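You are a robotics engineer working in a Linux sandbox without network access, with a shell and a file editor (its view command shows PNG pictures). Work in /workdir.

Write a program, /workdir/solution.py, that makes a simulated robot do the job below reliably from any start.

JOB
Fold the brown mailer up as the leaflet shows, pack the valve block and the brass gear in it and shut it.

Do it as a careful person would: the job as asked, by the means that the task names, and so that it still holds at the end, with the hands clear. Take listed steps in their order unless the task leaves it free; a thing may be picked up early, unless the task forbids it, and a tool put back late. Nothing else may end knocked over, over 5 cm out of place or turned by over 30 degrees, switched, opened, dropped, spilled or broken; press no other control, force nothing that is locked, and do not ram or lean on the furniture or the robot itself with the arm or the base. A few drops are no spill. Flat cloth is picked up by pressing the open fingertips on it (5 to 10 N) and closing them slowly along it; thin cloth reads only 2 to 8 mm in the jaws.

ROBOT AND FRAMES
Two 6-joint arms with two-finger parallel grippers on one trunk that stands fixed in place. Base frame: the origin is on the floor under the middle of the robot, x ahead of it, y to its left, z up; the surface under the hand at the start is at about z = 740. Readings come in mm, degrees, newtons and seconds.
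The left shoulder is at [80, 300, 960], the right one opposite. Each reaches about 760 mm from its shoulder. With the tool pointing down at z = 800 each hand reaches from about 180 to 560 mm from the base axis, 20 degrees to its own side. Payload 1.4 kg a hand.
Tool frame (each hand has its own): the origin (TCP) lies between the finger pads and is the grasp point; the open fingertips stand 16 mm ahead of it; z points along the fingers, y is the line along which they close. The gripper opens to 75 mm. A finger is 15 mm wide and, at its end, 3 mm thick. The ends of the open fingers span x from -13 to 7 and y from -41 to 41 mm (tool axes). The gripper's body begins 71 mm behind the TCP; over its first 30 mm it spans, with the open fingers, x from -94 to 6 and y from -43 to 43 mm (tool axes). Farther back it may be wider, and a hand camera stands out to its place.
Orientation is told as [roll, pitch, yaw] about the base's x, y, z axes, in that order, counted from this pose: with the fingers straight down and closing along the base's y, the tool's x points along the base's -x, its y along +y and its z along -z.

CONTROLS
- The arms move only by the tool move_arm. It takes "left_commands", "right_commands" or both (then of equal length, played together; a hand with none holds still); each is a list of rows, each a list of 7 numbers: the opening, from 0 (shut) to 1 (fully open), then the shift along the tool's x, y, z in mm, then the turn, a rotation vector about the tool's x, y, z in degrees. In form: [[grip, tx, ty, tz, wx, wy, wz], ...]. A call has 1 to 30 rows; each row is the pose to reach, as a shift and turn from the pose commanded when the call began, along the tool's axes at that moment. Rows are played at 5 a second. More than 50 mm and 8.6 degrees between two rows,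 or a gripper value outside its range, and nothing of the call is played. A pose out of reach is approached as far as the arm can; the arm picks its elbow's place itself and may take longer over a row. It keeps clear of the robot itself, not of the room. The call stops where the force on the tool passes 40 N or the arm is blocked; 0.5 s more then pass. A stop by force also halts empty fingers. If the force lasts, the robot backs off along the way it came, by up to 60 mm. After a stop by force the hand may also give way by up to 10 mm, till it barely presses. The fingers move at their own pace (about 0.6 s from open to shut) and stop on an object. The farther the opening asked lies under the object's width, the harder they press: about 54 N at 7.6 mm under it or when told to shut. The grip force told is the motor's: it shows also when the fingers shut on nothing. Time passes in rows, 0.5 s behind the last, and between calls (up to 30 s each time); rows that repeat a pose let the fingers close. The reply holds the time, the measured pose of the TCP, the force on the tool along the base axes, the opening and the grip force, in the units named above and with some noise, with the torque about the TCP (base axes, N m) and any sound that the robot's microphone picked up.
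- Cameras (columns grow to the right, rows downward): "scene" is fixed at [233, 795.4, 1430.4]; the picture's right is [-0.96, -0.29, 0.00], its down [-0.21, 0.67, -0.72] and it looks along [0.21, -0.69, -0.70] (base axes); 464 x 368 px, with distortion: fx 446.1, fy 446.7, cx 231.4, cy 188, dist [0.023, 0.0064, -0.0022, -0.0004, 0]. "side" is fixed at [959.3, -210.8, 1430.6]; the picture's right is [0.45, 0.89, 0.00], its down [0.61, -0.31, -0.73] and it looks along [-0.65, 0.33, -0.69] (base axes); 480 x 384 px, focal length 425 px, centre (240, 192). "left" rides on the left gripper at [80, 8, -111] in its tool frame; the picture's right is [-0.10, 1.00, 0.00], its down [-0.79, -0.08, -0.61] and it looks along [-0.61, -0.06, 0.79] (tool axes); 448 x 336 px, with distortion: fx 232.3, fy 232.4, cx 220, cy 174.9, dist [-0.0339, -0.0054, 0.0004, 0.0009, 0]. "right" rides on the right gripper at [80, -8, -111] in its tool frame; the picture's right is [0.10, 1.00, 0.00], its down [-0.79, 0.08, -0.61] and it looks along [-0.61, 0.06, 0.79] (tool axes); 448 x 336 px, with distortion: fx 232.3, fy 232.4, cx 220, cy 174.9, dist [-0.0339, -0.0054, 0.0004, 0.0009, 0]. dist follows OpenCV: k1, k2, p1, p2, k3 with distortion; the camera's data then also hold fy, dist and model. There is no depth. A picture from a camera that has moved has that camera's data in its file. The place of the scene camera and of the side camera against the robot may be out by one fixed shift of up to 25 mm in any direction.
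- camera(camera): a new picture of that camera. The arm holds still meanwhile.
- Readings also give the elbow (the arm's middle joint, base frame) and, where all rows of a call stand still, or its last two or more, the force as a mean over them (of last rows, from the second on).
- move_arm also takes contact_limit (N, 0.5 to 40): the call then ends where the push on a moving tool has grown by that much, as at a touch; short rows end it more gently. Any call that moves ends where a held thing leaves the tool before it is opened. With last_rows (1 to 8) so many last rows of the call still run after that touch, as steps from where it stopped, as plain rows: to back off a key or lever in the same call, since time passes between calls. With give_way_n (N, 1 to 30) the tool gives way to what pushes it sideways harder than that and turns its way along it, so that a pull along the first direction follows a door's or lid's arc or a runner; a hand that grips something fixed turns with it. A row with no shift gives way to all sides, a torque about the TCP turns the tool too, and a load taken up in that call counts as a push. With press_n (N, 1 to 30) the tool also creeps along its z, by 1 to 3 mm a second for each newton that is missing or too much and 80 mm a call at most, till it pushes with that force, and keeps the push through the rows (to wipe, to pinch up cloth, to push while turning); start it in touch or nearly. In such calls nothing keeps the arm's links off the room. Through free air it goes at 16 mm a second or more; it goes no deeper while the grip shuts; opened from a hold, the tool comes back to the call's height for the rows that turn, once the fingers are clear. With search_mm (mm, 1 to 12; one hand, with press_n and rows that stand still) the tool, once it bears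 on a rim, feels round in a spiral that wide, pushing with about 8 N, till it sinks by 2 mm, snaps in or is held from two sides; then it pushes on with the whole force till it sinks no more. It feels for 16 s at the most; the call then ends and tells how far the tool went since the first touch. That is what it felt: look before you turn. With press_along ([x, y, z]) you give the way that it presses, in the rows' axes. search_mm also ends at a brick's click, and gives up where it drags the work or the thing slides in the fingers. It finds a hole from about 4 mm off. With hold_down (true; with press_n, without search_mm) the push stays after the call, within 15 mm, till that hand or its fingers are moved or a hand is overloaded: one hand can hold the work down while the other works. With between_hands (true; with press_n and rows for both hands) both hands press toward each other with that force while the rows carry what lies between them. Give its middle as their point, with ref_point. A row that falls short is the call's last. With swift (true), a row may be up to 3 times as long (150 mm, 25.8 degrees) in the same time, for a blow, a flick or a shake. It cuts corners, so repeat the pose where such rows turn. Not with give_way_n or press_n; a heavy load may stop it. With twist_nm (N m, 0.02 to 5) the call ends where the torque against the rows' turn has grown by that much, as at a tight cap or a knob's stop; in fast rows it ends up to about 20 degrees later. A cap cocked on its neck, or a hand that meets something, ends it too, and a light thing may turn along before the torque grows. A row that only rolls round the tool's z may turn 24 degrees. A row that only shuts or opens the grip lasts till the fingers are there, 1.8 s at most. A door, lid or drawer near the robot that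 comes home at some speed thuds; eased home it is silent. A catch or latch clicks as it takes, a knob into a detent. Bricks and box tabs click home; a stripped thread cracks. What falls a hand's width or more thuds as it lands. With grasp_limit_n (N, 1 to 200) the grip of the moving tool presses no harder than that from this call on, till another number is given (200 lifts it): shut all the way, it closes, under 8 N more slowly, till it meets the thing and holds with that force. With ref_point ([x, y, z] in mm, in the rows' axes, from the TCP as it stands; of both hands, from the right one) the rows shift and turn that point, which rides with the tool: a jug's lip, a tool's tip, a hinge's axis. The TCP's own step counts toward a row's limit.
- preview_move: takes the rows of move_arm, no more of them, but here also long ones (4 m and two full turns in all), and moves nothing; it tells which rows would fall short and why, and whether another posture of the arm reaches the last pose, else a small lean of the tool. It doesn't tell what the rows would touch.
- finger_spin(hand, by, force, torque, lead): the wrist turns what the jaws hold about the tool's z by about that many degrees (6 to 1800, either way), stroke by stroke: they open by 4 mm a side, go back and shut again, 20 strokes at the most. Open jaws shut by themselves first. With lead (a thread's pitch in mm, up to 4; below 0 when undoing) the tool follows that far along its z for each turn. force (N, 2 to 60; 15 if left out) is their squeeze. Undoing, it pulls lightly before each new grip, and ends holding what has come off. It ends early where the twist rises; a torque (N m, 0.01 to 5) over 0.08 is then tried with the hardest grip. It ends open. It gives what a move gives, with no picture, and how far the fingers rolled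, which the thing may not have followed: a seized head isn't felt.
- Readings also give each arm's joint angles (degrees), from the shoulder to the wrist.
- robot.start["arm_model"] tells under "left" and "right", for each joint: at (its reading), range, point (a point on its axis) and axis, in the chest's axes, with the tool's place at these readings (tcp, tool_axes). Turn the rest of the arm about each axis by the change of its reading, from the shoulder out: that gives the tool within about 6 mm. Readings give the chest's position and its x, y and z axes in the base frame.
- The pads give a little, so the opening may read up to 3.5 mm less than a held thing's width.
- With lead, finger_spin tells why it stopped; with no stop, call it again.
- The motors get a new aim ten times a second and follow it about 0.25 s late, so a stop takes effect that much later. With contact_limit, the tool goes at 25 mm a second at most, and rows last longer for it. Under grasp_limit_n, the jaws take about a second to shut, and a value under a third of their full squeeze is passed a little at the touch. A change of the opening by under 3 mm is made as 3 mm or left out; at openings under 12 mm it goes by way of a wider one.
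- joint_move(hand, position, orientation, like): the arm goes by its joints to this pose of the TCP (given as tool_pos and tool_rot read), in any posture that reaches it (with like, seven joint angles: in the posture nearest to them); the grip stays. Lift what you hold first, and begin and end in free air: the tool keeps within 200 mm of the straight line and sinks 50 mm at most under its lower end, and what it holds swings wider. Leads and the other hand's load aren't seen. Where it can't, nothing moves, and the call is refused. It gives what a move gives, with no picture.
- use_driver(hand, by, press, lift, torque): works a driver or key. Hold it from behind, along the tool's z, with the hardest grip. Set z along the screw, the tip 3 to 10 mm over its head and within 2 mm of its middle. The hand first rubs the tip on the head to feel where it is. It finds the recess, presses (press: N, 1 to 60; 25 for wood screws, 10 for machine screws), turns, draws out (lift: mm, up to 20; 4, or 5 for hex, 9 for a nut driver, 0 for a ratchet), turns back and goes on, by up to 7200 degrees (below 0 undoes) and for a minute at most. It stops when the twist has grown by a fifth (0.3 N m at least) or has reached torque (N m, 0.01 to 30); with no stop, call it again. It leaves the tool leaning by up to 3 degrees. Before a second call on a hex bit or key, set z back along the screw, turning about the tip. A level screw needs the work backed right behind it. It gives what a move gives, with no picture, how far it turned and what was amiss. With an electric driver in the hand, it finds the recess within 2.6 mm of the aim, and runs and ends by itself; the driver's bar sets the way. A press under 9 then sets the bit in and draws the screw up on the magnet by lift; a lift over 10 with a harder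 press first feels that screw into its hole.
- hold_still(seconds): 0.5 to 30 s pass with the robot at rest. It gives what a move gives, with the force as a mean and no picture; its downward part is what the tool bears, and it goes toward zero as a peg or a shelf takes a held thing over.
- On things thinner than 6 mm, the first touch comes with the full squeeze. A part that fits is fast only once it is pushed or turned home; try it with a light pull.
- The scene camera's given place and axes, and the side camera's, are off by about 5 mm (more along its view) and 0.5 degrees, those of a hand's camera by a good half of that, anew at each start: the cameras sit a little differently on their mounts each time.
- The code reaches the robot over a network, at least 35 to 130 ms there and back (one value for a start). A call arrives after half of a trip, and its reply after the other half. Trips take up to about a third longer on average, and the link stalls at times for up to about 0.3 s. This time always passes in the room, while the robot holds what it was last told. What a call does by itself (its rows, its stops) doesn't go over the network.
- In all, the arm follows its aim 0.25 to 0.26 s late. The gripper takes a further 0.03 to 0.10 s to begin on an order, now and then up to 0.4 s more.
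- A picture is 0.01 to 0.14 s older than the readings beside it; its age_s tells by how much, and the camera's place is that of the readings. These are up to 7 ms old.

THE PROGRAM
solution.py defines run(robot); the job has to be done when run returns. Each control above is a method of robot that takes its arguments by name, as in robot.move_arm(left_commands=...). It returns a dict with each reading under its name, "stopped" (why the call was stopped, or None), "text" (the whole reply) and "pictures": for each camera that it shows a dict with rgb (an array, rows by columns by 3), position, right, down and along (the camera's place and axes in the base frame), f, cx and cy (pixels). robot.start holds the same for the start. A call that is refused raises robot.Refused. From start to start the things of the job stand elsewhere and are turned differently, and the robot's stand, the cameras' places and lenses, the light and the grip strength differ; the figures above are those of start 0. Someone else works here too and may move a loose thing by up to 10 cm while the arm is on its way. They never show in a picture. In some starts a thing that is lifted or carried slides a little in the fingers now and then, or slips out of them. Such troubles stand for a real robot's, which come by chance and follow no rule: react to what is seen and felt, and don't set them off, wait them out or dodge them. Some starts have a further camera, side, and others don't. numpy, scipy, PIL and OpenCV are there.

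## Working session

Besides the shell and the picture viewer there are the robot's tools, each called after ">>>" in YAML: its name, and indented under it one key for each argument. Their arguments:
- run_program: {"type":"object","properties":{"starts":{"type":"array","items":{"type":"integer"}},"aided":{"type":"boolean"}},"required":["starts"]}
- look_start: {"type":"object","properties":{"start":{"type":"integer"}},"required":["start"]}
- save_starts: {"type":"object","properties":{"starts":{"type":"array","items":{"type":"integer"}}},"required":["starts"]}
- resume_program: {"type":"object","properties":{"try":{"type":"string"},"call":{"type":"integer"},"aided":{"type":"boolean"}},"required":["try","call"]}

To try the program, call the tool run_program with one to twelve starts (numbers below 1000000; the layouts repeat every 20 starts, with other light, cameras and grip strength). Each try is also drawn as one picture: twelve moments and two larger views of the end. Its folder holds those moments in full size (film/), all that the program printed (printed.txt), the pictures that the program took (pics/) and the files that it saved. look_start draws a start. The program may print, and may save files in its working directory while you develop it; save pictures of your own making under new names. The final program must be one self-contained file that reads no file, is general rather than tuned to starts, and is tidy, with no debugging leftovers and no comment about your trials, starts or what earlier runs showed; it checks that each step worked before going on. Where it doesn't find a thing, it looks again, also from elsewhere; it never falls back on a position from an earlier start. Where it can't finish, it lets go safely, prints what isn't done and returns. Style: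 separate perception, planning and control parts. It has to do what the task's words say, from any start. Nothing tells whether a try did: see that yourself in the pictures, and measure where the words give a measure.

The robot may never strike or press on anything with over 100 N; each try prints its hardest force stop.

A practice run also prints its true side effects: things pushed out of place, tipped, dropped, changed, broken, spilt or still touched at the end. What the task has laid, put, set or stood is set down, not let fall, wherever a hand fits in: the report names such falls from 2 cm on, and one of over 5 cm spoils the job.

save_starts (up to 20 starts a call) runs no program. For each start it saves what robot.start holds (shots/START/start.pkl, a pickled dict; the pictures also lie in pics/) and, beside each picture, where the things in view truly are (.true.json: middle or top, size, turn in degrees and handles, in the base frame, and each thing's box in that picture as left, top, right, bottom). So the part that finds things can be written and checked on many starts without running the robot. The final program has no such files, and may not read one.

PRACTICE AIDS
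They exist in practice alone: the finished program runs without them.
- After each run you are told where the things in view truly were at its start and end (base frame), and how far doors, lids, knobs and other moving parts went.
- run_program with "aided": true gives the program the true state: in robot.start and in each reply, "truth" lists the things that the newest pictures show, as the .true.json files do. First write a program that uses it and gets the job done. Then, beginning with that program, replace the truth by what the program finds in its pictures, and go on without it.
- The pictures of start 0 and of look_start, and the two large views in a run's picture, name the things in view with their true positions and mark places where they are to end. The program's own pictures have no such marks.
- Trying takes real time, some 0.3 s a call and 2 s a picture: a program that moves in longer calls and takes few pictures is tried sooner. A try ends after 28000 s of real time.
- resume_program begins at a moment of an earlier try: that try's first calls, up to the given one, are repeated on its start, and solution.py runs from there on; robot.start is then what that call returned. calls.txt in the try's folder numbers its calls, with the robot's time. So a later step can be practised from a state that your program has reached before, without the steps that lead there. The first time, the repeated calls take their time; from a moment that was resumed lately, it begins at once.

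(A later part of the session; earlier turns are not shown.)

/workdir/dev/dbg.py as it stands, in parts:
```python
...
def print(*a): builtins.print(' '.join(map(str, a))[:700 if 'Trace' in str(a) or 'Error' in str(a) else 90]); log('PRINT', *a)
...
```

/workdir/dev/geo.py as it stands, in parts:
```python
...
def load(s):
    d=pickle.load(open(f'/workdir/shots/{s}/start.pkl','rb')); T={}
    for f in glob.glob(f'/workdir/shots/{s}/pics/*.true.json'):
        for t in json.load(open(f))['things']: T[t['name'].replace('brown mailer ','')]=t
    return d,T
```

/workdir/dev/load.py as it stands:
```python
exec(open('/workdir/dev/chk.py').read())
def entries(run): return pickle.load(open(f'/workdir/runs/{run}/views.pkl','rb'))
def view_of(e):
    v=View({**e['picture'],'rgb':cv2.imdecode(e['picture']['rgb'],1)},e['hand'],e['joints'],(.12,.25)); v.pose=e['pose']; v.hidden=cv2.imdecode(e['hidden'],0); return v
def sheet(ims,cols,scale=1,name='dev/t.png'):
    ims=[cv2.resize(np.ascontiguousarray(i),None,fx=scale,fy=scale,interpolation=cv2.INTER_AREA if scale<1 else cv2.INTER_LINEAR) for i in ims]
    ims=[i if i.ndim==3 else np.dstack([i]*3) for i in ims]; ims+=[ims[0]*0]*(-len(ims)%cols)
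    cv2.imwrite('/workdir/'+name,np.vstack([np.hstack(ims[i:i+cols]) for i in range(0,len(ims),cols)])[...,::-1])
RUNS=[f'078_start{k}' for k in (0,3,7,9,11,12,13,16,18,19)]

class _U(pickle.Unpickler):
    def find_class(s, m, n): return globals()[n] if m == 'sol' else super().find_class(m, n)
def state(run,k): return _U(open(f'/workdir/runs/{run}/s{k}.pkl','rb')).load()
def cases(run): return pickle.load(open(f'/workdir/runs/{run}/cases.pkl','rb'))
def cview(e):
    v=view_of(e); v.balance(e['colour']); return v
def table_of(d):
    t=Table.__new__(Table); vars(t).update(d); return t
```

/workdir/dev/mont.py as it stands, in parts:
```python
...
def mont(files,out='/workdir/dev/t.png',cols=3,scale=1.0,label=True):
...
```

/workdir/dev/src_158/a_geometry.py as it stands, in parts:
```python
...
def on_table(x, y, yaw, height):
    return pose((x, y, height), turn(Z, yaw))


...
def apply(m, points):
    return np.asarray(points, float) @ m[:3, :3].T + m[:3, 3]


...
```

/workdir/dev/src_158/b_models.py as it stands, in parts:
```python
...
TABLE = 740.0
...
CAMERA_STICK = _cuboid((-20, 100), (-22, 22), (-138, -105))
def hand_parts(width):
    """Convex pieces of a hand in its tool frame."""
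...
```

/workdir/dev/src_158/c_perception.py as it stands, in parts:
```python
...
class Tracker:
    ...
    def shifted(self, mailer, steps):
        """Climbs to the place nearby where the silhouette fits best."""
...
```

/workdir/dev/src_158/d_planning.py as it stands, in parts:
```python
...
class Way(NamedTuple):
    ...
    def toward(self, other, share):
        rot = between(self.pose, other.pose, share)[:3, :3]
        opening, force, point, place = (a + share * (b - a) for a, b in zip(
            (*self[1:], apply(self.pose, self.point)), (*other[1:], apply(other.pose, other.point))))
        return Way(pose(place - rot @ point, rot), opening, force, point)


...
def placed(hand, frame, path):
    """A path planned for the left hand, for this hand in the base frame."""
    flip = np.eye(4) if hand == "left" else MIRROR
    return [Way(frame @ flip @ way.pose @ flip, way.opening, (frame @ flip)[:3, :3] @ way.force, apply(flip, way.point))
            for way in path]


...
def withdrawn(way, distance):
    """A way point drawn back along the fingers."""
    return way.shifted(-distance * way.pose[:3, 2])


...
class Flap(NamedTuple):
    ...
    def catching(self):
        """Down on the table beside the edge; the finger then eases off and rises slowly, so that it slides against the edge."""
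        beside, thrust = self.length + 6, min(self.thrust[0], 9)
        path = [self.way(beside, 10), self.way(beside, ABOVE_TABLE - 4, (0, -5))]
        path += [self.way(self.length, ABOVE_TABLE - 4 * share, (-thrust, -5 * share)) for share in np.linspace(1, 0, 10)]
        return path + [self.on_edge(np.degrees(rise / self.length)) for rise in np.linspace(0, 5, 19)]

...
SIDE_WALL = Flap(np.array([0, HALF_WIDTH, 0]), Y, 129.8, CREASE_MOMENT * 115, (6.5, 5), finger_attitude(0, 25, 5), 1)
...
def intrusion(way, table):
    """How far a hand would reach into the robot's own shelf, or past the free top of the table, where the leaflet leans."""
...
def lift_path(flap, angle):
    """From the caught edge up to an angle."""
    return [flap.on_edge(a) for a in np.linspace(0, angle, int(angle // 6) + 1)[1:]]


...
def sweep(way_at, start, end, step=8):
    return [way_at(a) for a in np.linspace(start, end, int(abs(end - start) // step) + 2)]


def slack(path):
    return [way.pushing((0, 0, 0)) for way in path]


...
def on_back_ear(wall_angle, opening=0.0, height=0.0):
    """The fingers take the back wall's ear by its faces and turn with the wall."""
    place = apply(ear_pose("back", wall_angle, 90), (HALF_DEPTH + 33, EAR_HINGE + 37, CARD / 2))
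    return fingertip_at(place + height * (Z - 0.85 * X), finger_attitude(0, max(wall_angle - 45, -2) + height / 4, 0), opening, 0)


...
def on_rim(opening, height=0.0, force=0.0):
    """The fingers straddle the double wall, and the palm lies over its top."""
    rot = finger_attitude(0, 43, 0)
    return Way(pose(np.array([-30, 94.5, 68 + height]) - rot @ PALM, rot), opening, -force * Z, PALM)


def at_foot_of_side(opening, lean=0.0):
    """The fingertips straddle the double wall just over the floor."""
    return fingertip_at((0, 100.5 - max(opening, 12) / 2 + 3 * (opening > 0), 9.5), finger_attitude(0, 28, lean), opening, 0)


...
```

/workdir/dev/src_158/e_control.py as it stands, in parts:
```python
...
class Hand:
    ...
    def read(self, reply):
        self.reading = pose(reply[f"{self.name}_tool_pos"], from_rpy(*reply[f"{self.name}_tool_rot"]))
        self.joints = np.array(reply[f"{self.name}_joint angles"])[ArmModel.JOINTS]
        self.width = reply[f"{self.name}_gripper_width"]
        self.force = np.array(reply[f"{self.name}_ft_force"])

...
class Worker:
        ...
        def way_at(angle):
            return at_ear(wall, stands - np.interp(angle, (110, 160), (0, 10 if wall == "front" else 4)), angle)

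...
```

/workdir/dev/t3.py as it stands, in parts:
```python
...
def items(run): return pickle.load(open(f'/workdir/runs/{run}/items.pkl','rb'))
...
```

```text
truly, at the end (base frame, mm): brown mailer middle [360.0, -5.0, 741.0], turned -86.0 degrees; valve block middle [357.0, 30.0, 751.0], turned -176.0 degrees; brown mailer inside top [364.0, -4.0, 743.0], turned -86.0 degrees; brass gear middle [358.0, -38.0, 751.0], turned -121.0 degrees; brown mailer right wall top middle [366.0, -100.0, 804.0], turned to 91.1 degrees (shut 90.0, open 0.0); brown mailer left wall top middle [354.0, 90.0, 804.0], turned to 90.9 degrees (shut 90.0, open 0.0); brown mailer right front ear middle [335.0, -102.0, 772.0], turned to 89.5 degrees (shut 90.0, open 0.0); brown mailer right outer wall middle [367.0, -103.0, 773.0], turned to 89.6 degrees (shut 90.0, open 0.0); brown mailer left outer wall middle [354.0, 94.0, 773.0], turned to 89.6 degrees (shut 90.0, open 0.0); brown mailer right lid wing middle [367.0, -92.0, 779.0], turned to 89.0 degrees (shut 90.0, open 0.0); brown mailer right inner wall middle [366.0, -96.0, 773.0], turned to 88.2 degrees (shut 90.0, open 0.0); brown mailer left front ear middle [322.0, 88.0, 772.0], turned to 89.5 degrees (shut 90.0, open 0.0); brown mailer left inner wall middle [354.0, 87.0, 773.0], turned to 88.5 degrees (shut 90.0, open 0.0); brown mailer left lid wing middle [355.0, 81.0, 779.0], turned to 92.2 degrees (shut 90.0, open 0.0); brown mailer left back ear middle [385.0, 92.0, 771.0], turned to 89.5 degrees (shut 90.0, open 0.0); brown mailer right back ear middle [397.0, -98.0, 771.0], turned to 89.5 degrees (shut 90.0, open 0.0)
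truly, parts that move: brown mailer left inner wall turns from 90 (shut) to 0 (open) degrees: 0 at the start, 0 to 106.7 on the way, 88.5 at the end; brown mailer left wall top turns from 90 (shut) to 0 (open) degrees: 0 at the start, 0 to 98.3 on the way, 90.9 at the end; brown mailer right inner wall turns from 90 (shut) to 0 (open) degrees: 0 at the start, 0 to 107.7 on the way, 88.2 at the end; brown mailer left outer wall turns from 90 (shut) to 0 (open) degrees: -0 at the start, -5.9 to 90.4 on the way, 89.6 at the end; brown mailer left front ear turns from 90 (shut) to 0 (open) degrees: -0 at the start, -71.9 to 172 on the way, 89.5 at the end; brown mailer right wall top turns from 90 (shut) to 0 (open) degrees: 0 at the start, 0 to 96.6 on the way, 91.1 at the end; brown mailer right front ear turns from 90 (shut) to 0 (open) degrees: -0 at the start, -71.9 to 172 on the way, 89.5 at the end; brown mailer left back ear turns from 90 (shut) to 0 (open) degrees: 0 at the start, 0 to 158.9 on the way, 89.5 at the end

start 163: the program ran to its end; ended at 1127 s after 537 calls; force stops 0; side effects: none; picture: runs/158_start163/film.png
truly, at the start (base frame, mm): brown mailer middle [256.0, 134.0, 741.0], turned -90.0 degrees; valve block middle [368.0, 377.0, 748.0], turned -47.0 degrees; brown mailer inside top [260.0, 134.0, 743.0], turned -90.0 degrees; brass gear middle [369.0, -213.0, 748.0], turned -121.0 degrees; brown mailer right outer wall middle [257.0, 4.0, 741.0], turned to -0.0 degrees (shut 90.0, open 0.0); brown mailer right wall top middle [257.0, -30.0, 741.0], turned to 0.0 degrees (shut 90.0, open 0.0); brown mailer right back ear middle [344.0, 15.0, 741.0], turned to 0.0 degrees (shut 90.0, open 0.0); brown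 mailer right inner wall middle [257.0, -65.0, 741.0], turned to 0.0 degrees (shut 90.0, open 0.0); brown mailer right front ear middle [170.0, 14.0, 741.0], turned to -0.0 degrees (shut 90.0, open 0.0); brown mailer left inner wall middle [256.0, 334.0, 741.0], turned to 0.0 degrees (shut 90.0, open 0.0); brown mailer left back ear middle [343.0, 255.0, 741.0], turned to 0.0 degrees (shut 90.0, open 0.0); brown mailer left wall top middle [256.0, 299.0, 741.0], turned to 0.0 degrees (shut 90.0, open 0.0); brown mailer back wall middle [345.0, 135.0, 741.0], turned to -0.0 degrees (shut 90.0, open 0.0); brown mailer left outer wall middle [256.0, 264.0, 741.0], turned to -0.0 degrees (shut 90.0, open 0.0); brown mailer right lid wing middle [432.0, 25.0, 741.0], turned to 0.0 degrees (shut 90.0, open 0.0); brown mailer front wall middle [169.0, 134.0, 741.0], turned to 0.0 degrees (shut 90.0, open 0.0)
truly, at the end (base frame, mm): brown mailer middle [368.0, -4.0, 741.0], turned -87.0 degrees; valve block middle [367.0, 33.0, 751.0], turned 2.0 degrees; brass gear middle [366.0, -42.0, 751.0], turned -178.0 degrees; brown mailer right wall top middle [372.0, -99.0, 804.0], turned to 90.5 degrees (shut 90.0, open 0.0); brown mailer left wall top middle [363.0, 92.0, 805.0], turned to 90.1 degrees (shut 90.0, open 0.0); brown mailer right front ear middle [341.0, -100.0, 772.0], turned to 89.5 degrees (shut 90.0, open 0.0); brown mailer right outer wall middle [373.0, -102.0, 773.0], turned to 89.6 degrees (shut 90.0, open 0.0); brown mailer left front ear middle [332.0, 90.0, 772.0], turned to 89.5 degrees (shut 90.0, open 0.0); brown mailer left outer wall middle [363.0, 95.0, 773.0], turned to 89.6 degrees (shut 90.0, open 0.0); brown mailer right inner wall middle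 [372.0, -95.0, 773.0], turned to 88.8 degrees (shut 90.0, open 0.0); brown mailer right lid wing middle [373.0, -91.0, 779.0], turned to 89.6 degrees (shut 90.0, open 0.0); brown mailer left inner wall middle [364.0, 88.0, 774.0], turned to 89.3 degrees (shut 90.0, open 0.0); brown mailer left lid wing middle [365.0, 84.0, 779.0], turned to 89.1 degrees (shut 90.0, open 0.0); brown mailer right back ear middle [403.0, -97.0, 771.0], turned to 89.5 degrees (shut 90.0, open 0.0); brown mailer left back ear middle [394.0, 93.0, 771.0], turned to 89.5 degrees (shut 90.0, open 0.0); brown mailer lid middle [368.0, -4.0, 802.0], turned to 91.2 degrees (shut 90.0, open 0.0)
truly, parts that move: brown mailer right outer wall turns from 90 (shut) to 0 (open) degrees: -0 at the start, -0.1 to 89.9 on the way, 89.6 at the end; brown mailer right wall top turns from 90 (shut) to 0 (open) degrees: 0 at the start, 0 to 97.5 on the way, 90.5 at the end; brown mailer right back ear turns from 90 (shut) to 0 (open) degrees: 0 at the start, -0.9 to 168.7 on the way, 89.5 at the end; brown mailer right inner wall turns from 90 (shut) to 0 (open) degrees: 0 at the start, 0 to 108.1 on the way, 88.8 at the end; brown mailer right front ear turns from 90 (shut) to 0 (open) degrees: -0 at the start, -69.1 to 172 on the way, 89.5 at the end; brown mailer left inner wall turns from 90 (shut) to 0 (open) degrees: 0 at the start, 0 to 110.8 on the way, 89.3 at the end; brown mailer left back ear turns from 90 (shut) to 0 (open) degrees: 0 at the start, 0 to 159 on the way, 89.5 at the end; brown mailer left wall top turns from 90 (shut) to 0 (open) degrees: 0 at the start, 0 to 95.8 on the way, 90.1 at the end

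start 169: the program ran to its end; ended at 1117 s after 523 calls; force stops 0; side effects: none; picture: runs/158_start169/film.png
truly, at the start (base frame, mm): brown mailer middle [295.0, -116.0, 741.0], turned -63.0 degrees; valve block middle [427.0, 144.0, 748.0], turned 48.0 degrees; brown mailer inside top [298.0, -114.0, 743.0], turned -63.0 degrees; brass gear middle [444.0, -345.0, 748.0], turned 71.0 degrees; brown mailer left back ear middle [318.0, 30.0, 741.0], turned to 0.0 degrees (shut 90.0, open 0.0); brown mailer left outer wall middle [236.0, 1.0, 741.0], turned to -0.0 degrees (shut 90.0, open 0.0); brown mailer left wall top middle [221.0, 32.0, 741.0], turned to 0.0 degrees (shut 90.0, open 0.0); brown mailer right outer wall middle [353.0, -232.0, 741.0], turned to -0.0 degrees (shut 90.0, open 0.0); brown mailer right front ear middle [271.0, -262.0, 741.0], turned to -0.0 degrees (shut 90.0, open 0.0); brown mailer right wall top middle [369.0, -263.0, 741.0], turned to 0.0 degrees (shut 90.0, open 0.0); brown mailer left inner wall middle [205.0, 62.0, 741.0], turned to 0.0 degrees (shut 90.0, open 0.0); brown mailer right inner wall middle [384.0, -294.0, 741.0], turned to 0.0 degrees (shut 90.0, open 0.0); brown mailer left lid wing middle [401.0, 61.0, 741.0], turned to 0.0 degrees (shut 90.0, open 0.0); brown mailer back wall middle [373.0, -76.0, 741.0], turned to -0.0 degrees (shut 90.0, open 0.0); brown mailer left front ear middle [163.0, -47.0, 741.0], turned to -0.0 degrees (shut 90.0, open 0.0); brown mailer right back ear middle [426.0, -184.0, 741.0], turned to 0.0 degrees (shut 90.0, open 0.0)
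truly, at the end (base frame, mm): brown mailer middle [373.0, 0.0, 741.0], turned -87.0 degrees; valve block middle [372.0, 36.0, 751.0], turned 3.0 degrees; brown mailer inside top [377.0, 0.0, 743.0], turned -87.0 degrees; brown mailer left wall top middle [367.0, 95.0, 804.0], turned to 90.4 degrees (shut 90.0, open 0.0); brown mailer right wall top middle [378.0, -95.0, 804.0], turned to 91.0 degrees (shut 90.0, open 0.0); brown mailer right front ear middle [346.0, -97.0, 772.0], turned to 89.5 degrees (shut 90.0, open 0.0); brown mailer left front ear middle [336.0, 93.0, 772.0], turned to 89.5 degrees (shut 90.0, open 0.0); brown mailer left outer wall middle [367.0, 98.0, 773.0], turned to 89.6 degrees (shut 90.0, open 0.0); brown mailer right outer wall middle [378.0, -99.0, 773.0], turned to 89.6 degrees (shut 90.0, open 0.0); brown mailer left inner wall middle [368.0, 91.0, 773.0], turned to 88.9 degrees (shut 90.0, open 0.0); brown mailer left lid wing middle [369.0, 87.0, 779.0], turned to 89.2 degrees (shut 90.0, open 0.0); brown mailer right inner wall middle [378.0, -91.0, 773.0], turned to 88.4 degrees (shut 90.0, open 0.0); brown mailer right lid wing middle [379.0, -87.0, 779.0], turned to 89.3 degrees (shut 90.0, open 0.0); brown mailer left back ear middle [398.0, 96.0, 771.0], turned to 89.5 degrees (shut 90.0, open 0.0); brown mailer right back ear middle [409.0, -93.0, 771.0], turned to 89.5 degrees (shut 90.0, open 0.0); brown mailer lid middle [373.0, 0.0, 802.0], turned to 91.2 degrees (shut 90.0, open 0.0)
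truly, parts that move: brown mailer left back ear turns from 90 (shut) to 0 (open) degrees: 0 at the start, 0 to 158.5 on the way, 89.5 at the end; brown mailer left outer wall turns from 90 (shut) to 0 (open) degrees: -0 at the start, -4.3 to 90.4 on the way, 89.6 at the end; brown mailer left wall top turns from 90 (shut) to 0 (open) degrees: 0 at the start, 0 to 98.5 on the way, 90.4 at the end; brown mailer right outer wall turns from 90 (shut) to 0 (open) degrees: -0 at the start, -0 to 90.3 on the way, 89.6 at the end; brown mailer right front ear turns from 90 (shut) to 0 (open) degrees: -0 at the start, -70.1 to 172 on the way, 89.5 at the end; brown mailer right wall top turns from 90 (shut) to 0 (open) degrees: 0 at the start, 0 to 98.1 on the way, 91 at the end; brown mailer left inner wall turns from 90 (shut) to 0 (open) degrees: 0 at the start, 0 to 107.2 on the way, 88.9 at the end; brown mailer right inner wall turns from 90 (shut) to 0 (open) degrees: 0 at the start, 0 to 107.3 on the way, 88.4 at the end

start 173: the program ran to its end; ended at 1151 s after 527 calls; force stops 0; side effects: none; picture: runs/158_start173/film.png
truly, at the start (base frame, mm): brown mailer middle [271.0, 70.0, 741.0], turned -63.0 degrees; valve block middle [439.0, 318.0, 748.0], turned 10.0 degrees; brown mailer inside top [274.0, 72.0, 743.0], turned -63.0 degrees; brass gear middle [524.0, -304.0, 748.0], turned -5.0 degrees; brown mailer left inner wall middle [181.0, 248.0, 741.0], turned to 0.0 degrees (shut 90.0, open 0.0); brown mailer left wall top middle [197.0, 217.0, 741.0], turned to 0.0 degrees (shut 90.0, open 0.0); brown mailer left back ear middle [294.0, 216.0, 741.0], turned to 0.0 degrees (shut 90.0, open 0.0); brown mailer left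 lid wing middle [377.0, 247.0, 741.0], turned to 0.0 degrees (shut 90.0, open 0.0); brown mailer left outer wall middle [212.0, 186.0, 741.0], turned to -0.0 degrees (shut 90.0, open 0.0); brown mailer right inner wall middle [360.0, -108.0, 741.0], turned to 0.0 degrees (shut 90.0, open 0.0)
truly, at the end (base frame, mm): brown mailer middle [363.0, -5.0, 741.0], turned -88.0 degrees; valve block middle [365.0, 29.0, 751.0], turned 1.0 degrees; brass gear middle [360.0, -39.0, 751.0], turned -33.0 degrees; brown mailer right wall top middle [367.0, -101.0, 804.0], turned to 91.0 degrees (shut 90.0, open 0.0); brown mailer left wall top middle [359.0, 90.0, 805.0], turned to 90.0 degrees (shut 90.0, open 0.0); brown mailer right outer wall middle [368.0, -104.0, 773.0], turned to 89.6 degrees (shut 90.0, open 0.0); brown mailer right inner wall middle [367.0, -97.0, 773.0], turned to 88.4 degrees (shut 90.0, open 0.0); brown mailer right lid wing middle [368.0, -92.0, 779.0], turned to 90.6 degrees (shut 90.0, open 0.0); brown mailer left outer wall middle [359.0, 93.0, 773.0], turned to 89.6 degrees (shut 90.0, open 0.0); brown mailer left inner wall middle [360.0, 86.0, 774.0], turned to 89.4 degrees (shut 90.0, open 0.0); brown mailer left lid wing middle [361.0, 81.0, 779.0], turned to 90.2 degrees (shut 90.0, open 0.0); brown mailer left back ear middle [390.0, 91.0, 771.0], turned to 89.5 degrees (shut 90.0, open 0.0); brown mailer lid middle [364.0, -5.0, 802.0], turned to 91.1 degrees (shut 90.0, open 0.0); brown mailer front wall middle [307.0, -8.0, 773.0], turned to 89.2 degrees (shut 90.0, open 0.0); brown mailer tuck flap middle [310.0, -8.0, 772.0], turned to 88.5 degrees (shut 90.0, open 0.0); brown mailer back wall middle [419.0, -3.0, 773.0], turned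 to 91.2 degrees (shut 90.0, open 0.0)
truly, parts that move: brown mailer left inner wall turns from 90 (shut) to 0 (open) degrees: 0 at the start, 0 to 108.7 on the way, 89.4 at the end; brown mailer left wall top turns from 90 (shut) to 0 (open) degrees: 0 at the start, 0 to 95.1 on the way, 90 at the end; brown mailer left back ear turns from 90 (shut) to 0 (open) degrees: 0 at the start, 0 to 158.8 on the way, 89.5 at the end; brown mailer left lid wing turns from 90 (shut) to 0 (open) degrees: 0 at the start, 0 to 172 on the way, 90.2 at the end; brown mailer left outer wall turns from 90 (shut) to 0 (open) degrees: -0 at the start, -0 to 90.4 on the way, 89.6 at the end; brown mailer right inner wall turns from 90 (shut) to 0 (open) degrees: 0 at the start, 0 to 107.1 on the way, 88.4 at the end; brown mailer lid turns from 90 (shut) to 0 (open) degrees: -0 at the start, -1.5 to 91.2 on the way, 91.1 at the end; brown mailer back wall turns from 90 (shut) to 0 (open) degrees: -0 at the start, -0 to 91.3 on the way, 91.2 at the end
```

```bash
cd /workdir && cat > dev/ends.py <<'EOF'
import sys,glob,json,os,cv2,numpy as np
sys.path.insert(0,'dev'); from mont import mont
run=sys.argv[1]; ins,ends=[],[]
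for d in sorted(glob.glob(f'runs/{run}_start*')):
    fs=sorted(glob.glob(d+'/pics/*.png'),key=lambda f:int(os.path.basename(f).split('_')[0]))
    J=[json.load(open(f[:-4]+'.json')) for f in fs]
    peek=[f for f,j in zip(fs[30:],J[30:]) if abs(j['position'][1])<130 and j['position'][2]<990]
    for L,f in ((ins,peek[-1]),(ends,fs[-2])):
        im=cv2.imread(f); cv2.putText(im,d[-3:],(3,22),0,.8,(0,255,255),2); L.append(im[:250])
mont(ins,'dev/ins.png',4,0.72); mont(ends,'dev/ends.png',4,0.72)
EOF
python3 dev/ends.py 158
```

```text
(no output)
```

View /workdir/dev/ins.png

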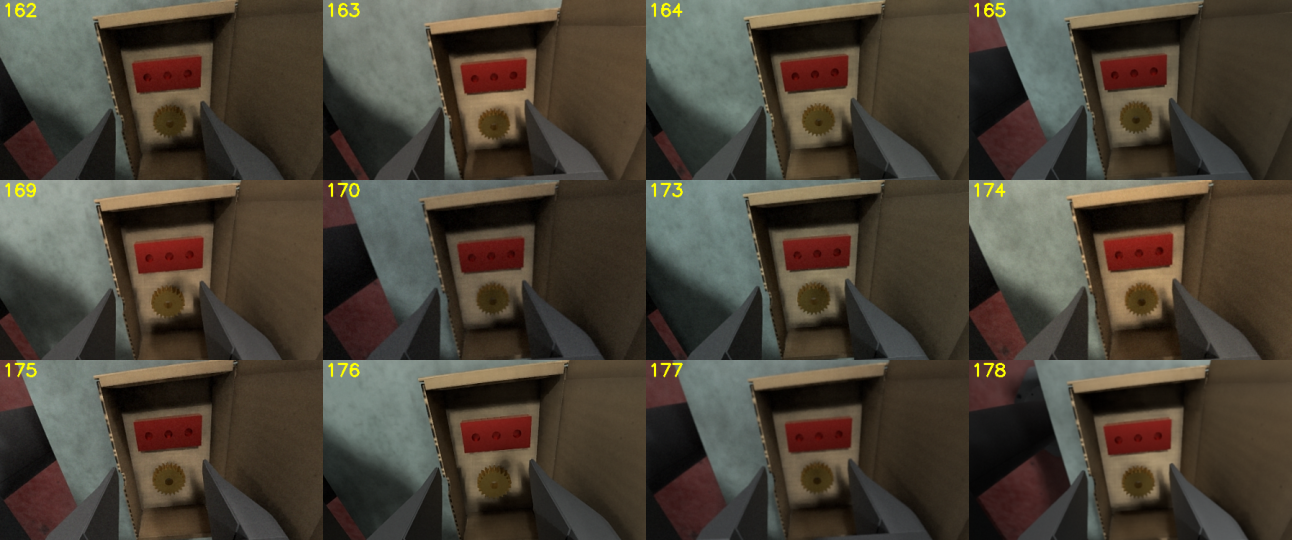

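View /workdir/dev/ends.png

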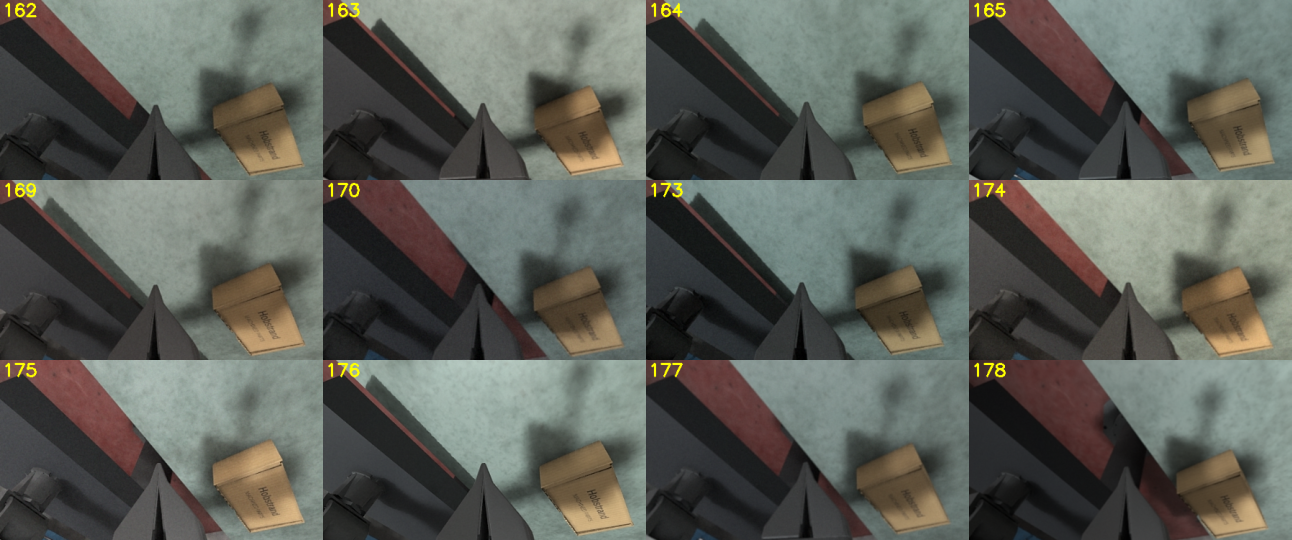

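View /workdir/runs/158_start165/film.png

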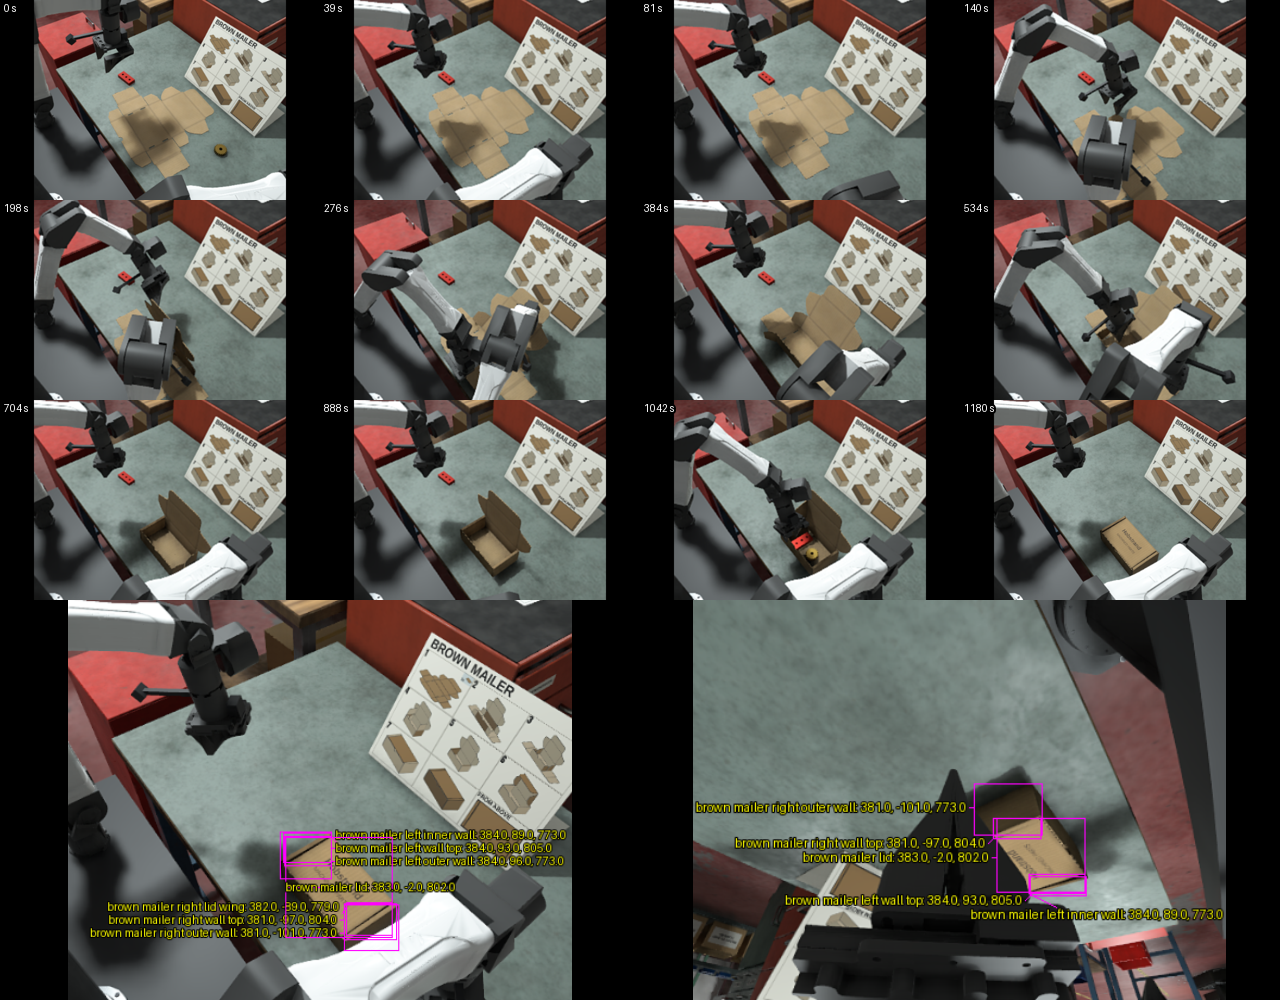

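```bash
cd /workdir && awk '$2>495 && $2<680' runs/158_start165/calls.txt | awk '{printf "%s:%s%s ", $1, int($2), ($4=="camera"?"c":"")}'; echo; cat > dev/tb8.py <<'EOF'
exec(open('/workdir/dev/load.py').read())
def worst(hand, path, x, yaw):
    P=placed(hand,on_table(x,0,yaw,TABLE),path); P=[a.toward(b,s) for a,b in zip(P,P[1:]+P[-1:]) for s in (0,.33,.66)]
    return round(max(intrusion(w,None) for w in P))
def raise_entry(way_at,start):
    entry=slack([way_at(start)])[0]; outside = withdrawn(entry.shifted((210 - apply(entry.pose, entry.point)[1]) * Y), 35)
    return [withdrawn(outside, 25).shifted(40 * Z), outside, entry]
paths={'lift':('left',SIDE_WALL.catching()+lift_path(SIDE_WALL,48)),
 'entry':('left',raise_entry(at_side,8)),'roll':('left',sweep(at_side,8,255)),'behind':('left',raise_entry(behind_side,12)+sweep(behind_side,12,200)),
 'foot':('left',[at_foot_of_side(34,7),at_foot_of_side(0)]),'rim':('left',[on_rim(20,5),on_rim(0,0),on_rim(24,70),on_rim(34,6)]),
 **{f'ear{b}':('right',[on_back_ear(b,40,80),on_back_ear(b,40,40),on_back_ear(b,40)]) for b in (25,35,45,55,90)},
 'turn':('right',sweep(on_back_ear,40,90)+[on_back_ear(90,36).shifted((-10,0,35)),on_back_ear(90,36).shifted((-30,0,80))])}
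for k,(h,p) in paths.items():
    P=placed(h,on_table(380,0,0,TABLE),p)
    far=max((lambda q:(q[:,0]-0.4*(q[:,2]-TABLE)).max())(apply(w.pose,np.vstack(hand_parts(w.opening)+[CAMERA_STICK]))) for w in P)
    print(k,[[worst(h,p,x,yaw) for yaw in (-5,-2.5,0,2.5,5)] for x in (358,369,380)], round(far))
EOF
python3 dev/tb8.py
```

```text
226:495 227:498 228:500 229:500c 230:504 231:504c 232:507 233:512 234:519 235:520 236:524 237:525 238:528 239:529 240:529c 241:533 242:533c 243:537 244:540 245:542 246:544 247:547 248:549 249:552 250:555 251:558 252:560 253:562 254:562c 255:566 256:566c 257:569 258:572 259:573 260:575 261:579 262:580 263:583 264:590 265:592 266:593 267:596 268:597 269:598 270:604 271:606 272:610 273:613 274:614 275:616 276:618 277:618c 278:622 279:622c 280:625 281:629 282:630 283:632 284:635 285:636 286:638 287:641 288:645 289:651 290:653 291:656 292:657 293:659 294:661 295:662 296:666 297:668 298:670 299:672 300:675 301:677 302:678 
lift [[-42, -35, -28, -18, -9], [-53, -46, -39, -29, -20], [-63, -57, -50, -40, -31]] 391
entry [[-74, -57, -41, -24, -8], [-85, -68, -52, -35, -19], [-96, -79, -63, -46, -30]] 446
roll [[-16, -13, -10, -4, 1], [-27, -24, -21, -15, -10], [-38, -35, -32, -26, -21]] 446
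behind [[-17, -13, -10, -5, 0], [-28, -24, -21, -16, -11], [-39, -35, -32, -27, -22]] 442
foot [[-30, -26, -23, -18, -13], [-41, -37, -34, -29, -24], [-52, -48, -45, -40, -35]] 381
rim [[-37, -33, -30, -25, -21], [-48, -44, -41, -36, -32], [-59, -55, -52, -47, -43]] 401
ear25 [[-77, -82, -83, -83, -83], [-83, -83, -83, -84, -88], [-83, -87, -88, -88, -88]] 496
ear35 [[-78, -78, -78, -82, -84], [-79, -84, -84, -84, -84], [-84, -84, -84, -87, -90]] 487
ear45 [[-74, -74, -74, -74, -74], [-74, -74, -77, -80, -80], [-79, -80, -80, -80, -80]] 474
ear55 [[-50, -50, -50, -50, -50], [-50, -50, -54, -55, -55], [-55, -55, -55, -55, -57]] 446
ear90 [[38, 38, 37, 36, 36], [36, 36, 36, 33, 29], [34, 30, 25, 22, 18]] 388
turn [[2, -2, -7, -10, -13], [-8, -13, -13, -14, -18], [-13, -17, -22, -25, -28]] 482
```

```bash
cd /workdir && awk '$1>=280 && $1<=372' runs/158_start165/calls.txt | awk '{printf "%s:%.1f%s ", $1, $2-p, ($4=="camera"?"c":($4=="joint_move"?"J":"")); p=$2}'; echo; python3 - <<'EOF'
import glob,os,json,sys
sys.path.insert(0,'/workdir/dev'); from mont import mont
d='/workdir/runs/158_start165'
fs=[f for f in sorted(glob.glob(d+'/pics/*.png'),key=lambda f:int(os.path.basename(f).split('_')[0])) if not os.path.basename(f).startswith('000')]
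cs=[int(l.split()[0]) for l in open(d+'/calls.txt') if 'camera' in l]
sel=[(c,f) for c,f in zip(cs,fs) if 270<c<372]
print([(c,os.path.basename(f)) for c,f in sel])
mont([f for c,f in sel if 'left' in f][:9],cols=3,scale=0.85)
EOF
```

```text
280:625.5 281:3.5 282:1.2 283:2.2 284:2.6 285:1.9 286:1.7 287:3.2 288:3.4 289:6.5 290:1.7 291:2.6 292:1.8 293:1.2 294:2.4 295:1.0 296:4.1 297:1.8 298:2.6 299:1.2 300:2.9 301:2.1 302:1.0 303:2.2 304:1.4 305:2.5 306:1.6 307:0.1c 308:0.1c 309:3.9 310:0.1c 311:0.1c 312:3.0 313:10.6 314:1.7 315:0.1c 316:0.1c 317:3.8 318:0.1c 319:0.1c 320:3.1 321:13.8 322:1.6 323:0.1c 324:0.2c 325:3.8 326:0.1c 327:0.2c 328:3.0 329:17.1 330:1.6 331:0.1c 332:0.1c 333:4.0 334:0.1c 335:0.1c 336:3.2 337:15.7 338:2.4 339:2.6 340:6.7 341:2.0 342:1.6 343:2.6 344:1.1 345:1.3 346:6.6 347:2.1 348:3.8 349:3.1 350:1.0 351:2.2 352:1.6 353:0.1c 354:3.8 355:0.1c 356:3.1 357:5.7 358:6.6 359:2.4 360:1.7 361:1.8 362:2.4 363:4.0 364:2.1 365:2.6 366:1.2 367:2.8 368:2.0 369:1.1 370:2.4 371:1.4 372:2.4 
[(277, '323_left.png'), (279, '325_left.png'), (307, '355_left.png'), (308, '356_right.png'), (310, '358_left.png'), (311, '359_right.png'), (315, '364_left.png'), (316, '365_right.png'), (318, '367_left.png'), (319, '368_right.png'), (323, '372_left.png'), (324, '373_right.png'), (326, '375_left.png'), (327, '376_right.png'), (331, '381_left.png'), (332, '382_right.png'), (334, '384_left.png'), (335, '385_right.png'), (353, '404_right.png'), (355, '406_right.png')]
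```

View /workdir/dev/t.png

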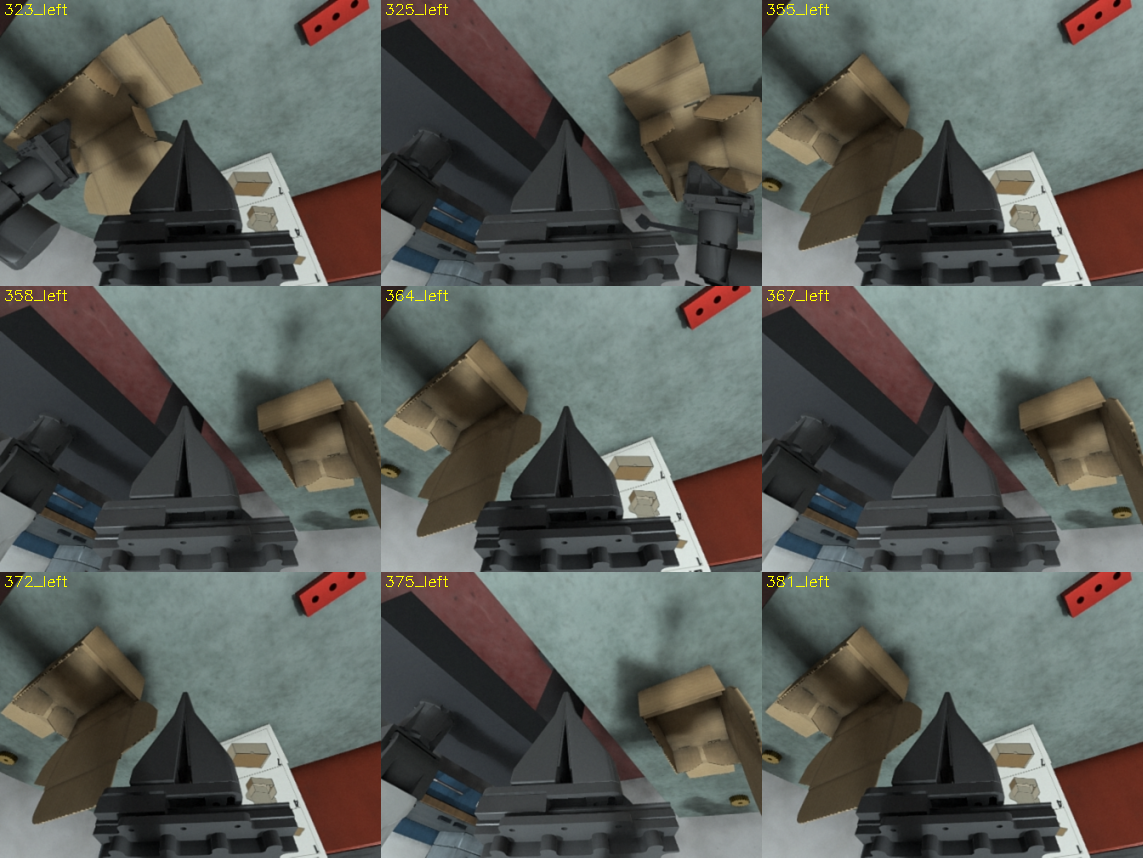

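```bash
cd /workdir && grep -n "class Tracker" -A135 src/c_perception.py; ls runs | grep -E "start(5|25|85)$" | tr '\n' ' '
```

```text
357:class Tracker:
358-    """Fits the mailer's place and crease angles to pictures."""
359-
360-    def __init__(self, views):
361-        self.views = views
362-
363-    def cover(self, poses):
364-        """Pixels of card less pixels of anything else, within the silhouette."""
365-        corners = np.vstack([apply(m, outline) for m, outline in zip(poses, OUTLINES.values())])
366-        ends, total = np.cumsum([len(outline) for outline in OUTLINES.values()]), 0.0
367-        for view in self.views:
368-            shape = np.zeros_like(view.hidden)
369-            for polygon in np.split(np.clip(view.project(corners)[0] * 8, -3e4, 3e4).astype(np.int32), ends[:-1]):
370-                cv2.fillPoly(shape, [polygon], 1, shift=3)
371-            total += view.cardness[shape > view.hidden].sum()
372-        return float(total)
373-
374-    def evidence(self, poses):
375-        """For each panel, the pixels of border that should show, and how many of these do."""
376-        due, shown = np.zeros((2, len(poses)))
377-        for view in self.views:
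378-            edges = Edges(view, poses)
379-            if len(edges.index):
380-                due += np.bincount(EDGE_PANEL[edges.index], edges.length, len(poses))
381-                shown += np.bincount(EDGE_PANEL[edges.index], edges.length * edges.steps(1.5)[1], len(poses))
382-        return due, shown
383-
384-    def score(self, mailer):
385-        poses = mailer.stacked()
386-        due, shown = self.evidence(poses)
387-        return 0.12 * self.cover(poses) + shown.sum() - 0.45 * due.sum()
388-
389-    def relocated(self, mailer):
390-        """The mailer at that place of a wide grid where the silhouette fits best."""
391-        trials = (mailer.moved((u, v, 0)) for u, v in product(range(-120, 121, 40), repeat=2))
392-        return max(trials, key=lambda trial: self.cover(trial.stacked()))
393-
394-    def shifted(self, mailer, steps):
395-        """Climbs to the place nearby where the silhouette fits best."""
396-        best = self.cover(mailer.stacked())
397-        for step in steps:
398-            for _ in range(10):
399-                trials = [mailer.moved(step * sign * axis * (1, 1, 0.4)) for axis in np.eye(3) for sign in (1, -1)]
400-                covers = [self.cover(trial.stacked()) for trial in trials]
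401-                if max(covers) <= best:
402-                    break
403-                best, mailer = max(covers), trials[int(np.argmax(covers))]
404-        return mailer
405-
406-    def scanned(self, mailer, crease):
407-        """The mailer with that angle of one crease which fits best."""
408-        angles = np.r_[mailer.angles[crease], np.arange(-64 if "ear" in crease else -8, 136, 4)]
409-        return max((mailer.folded({crease: angle}) for angle in angles),
410-                   key=lambda trial: self.score(trial) - 0.1 * abs(trial.angles[crease] - mailer.angles[crease]))
411-
412-    def refined(self, mailer, spread):
413-        """Least squares on the panels' borders; spread tells how far each crease may give."""
414-        stiffness, moved = 1 / np.r_[20, 20, 10, [spread[name] for name in CREASES]] ** 2, 0
415-        for reach in (6, 4, 3, 2.5, 2.5):
416-            poses = mailer.stacked()
417-            points = edge_points(poses)
418-            nudged = np.array([edge_points(mailer.moved(0.1 * change).stacked()) for change in np.eye(len(stiffness))])
419-            information, pull = np.diag(stiffness), -stiffness * moved
420-            for view in self.views:
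421-                edges = Edges(view, poses)
422-                if len(edges.index):
423-                    offsets, clarity = edges.steps(reach)
424-                    jac = ((view.project(nudged[:, edges.index])[0] - view.project(points[edges.index])[0]) * edges.normals).sum(2) / 0.1
425-                    weights = clarity ** 2 * np.where(edges.free, 1, 0.5) * edges.length / (1 + (3 * offsets / reach) ** 2) / 10
426-                    information, pull = information + (jac * weights) @ jac.T, pull + (jac * weights) @ offsets
427-            change = np.linalg.solve(information, pull)
428-            mailer, moved = mailer.moved(change), moved + change
429-        return mailer
430-
431-    def fit(self, guesses, loose, spread):
432-        """The best fit from several guesses; the loose creases may stand at any angle."""
433-        fits = []
434-        for mailer in guesses:
435-            mailer = self.shifted(mailer, (12, 4))
436-            for _ in range(2):
437-                for crease in loose:
438-                    mailer = self.scanned(mailer, crease)
439-                mailer = self.refined(mailer, {**spread, **dict.fromkeys(loose, 20)})
440-            fits.append(mailer)
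441-        return max(fits, key=self.score)
442-
443-    def agreement(self, mailer):
444-        """The share of the mailer's borders that shows where it should."""
445-        due, shown = self.evidence(mailer.stacked())
446-        return shown.sum() / (due.sum() + 100)
085_start5 101_start25 126_start85 
```

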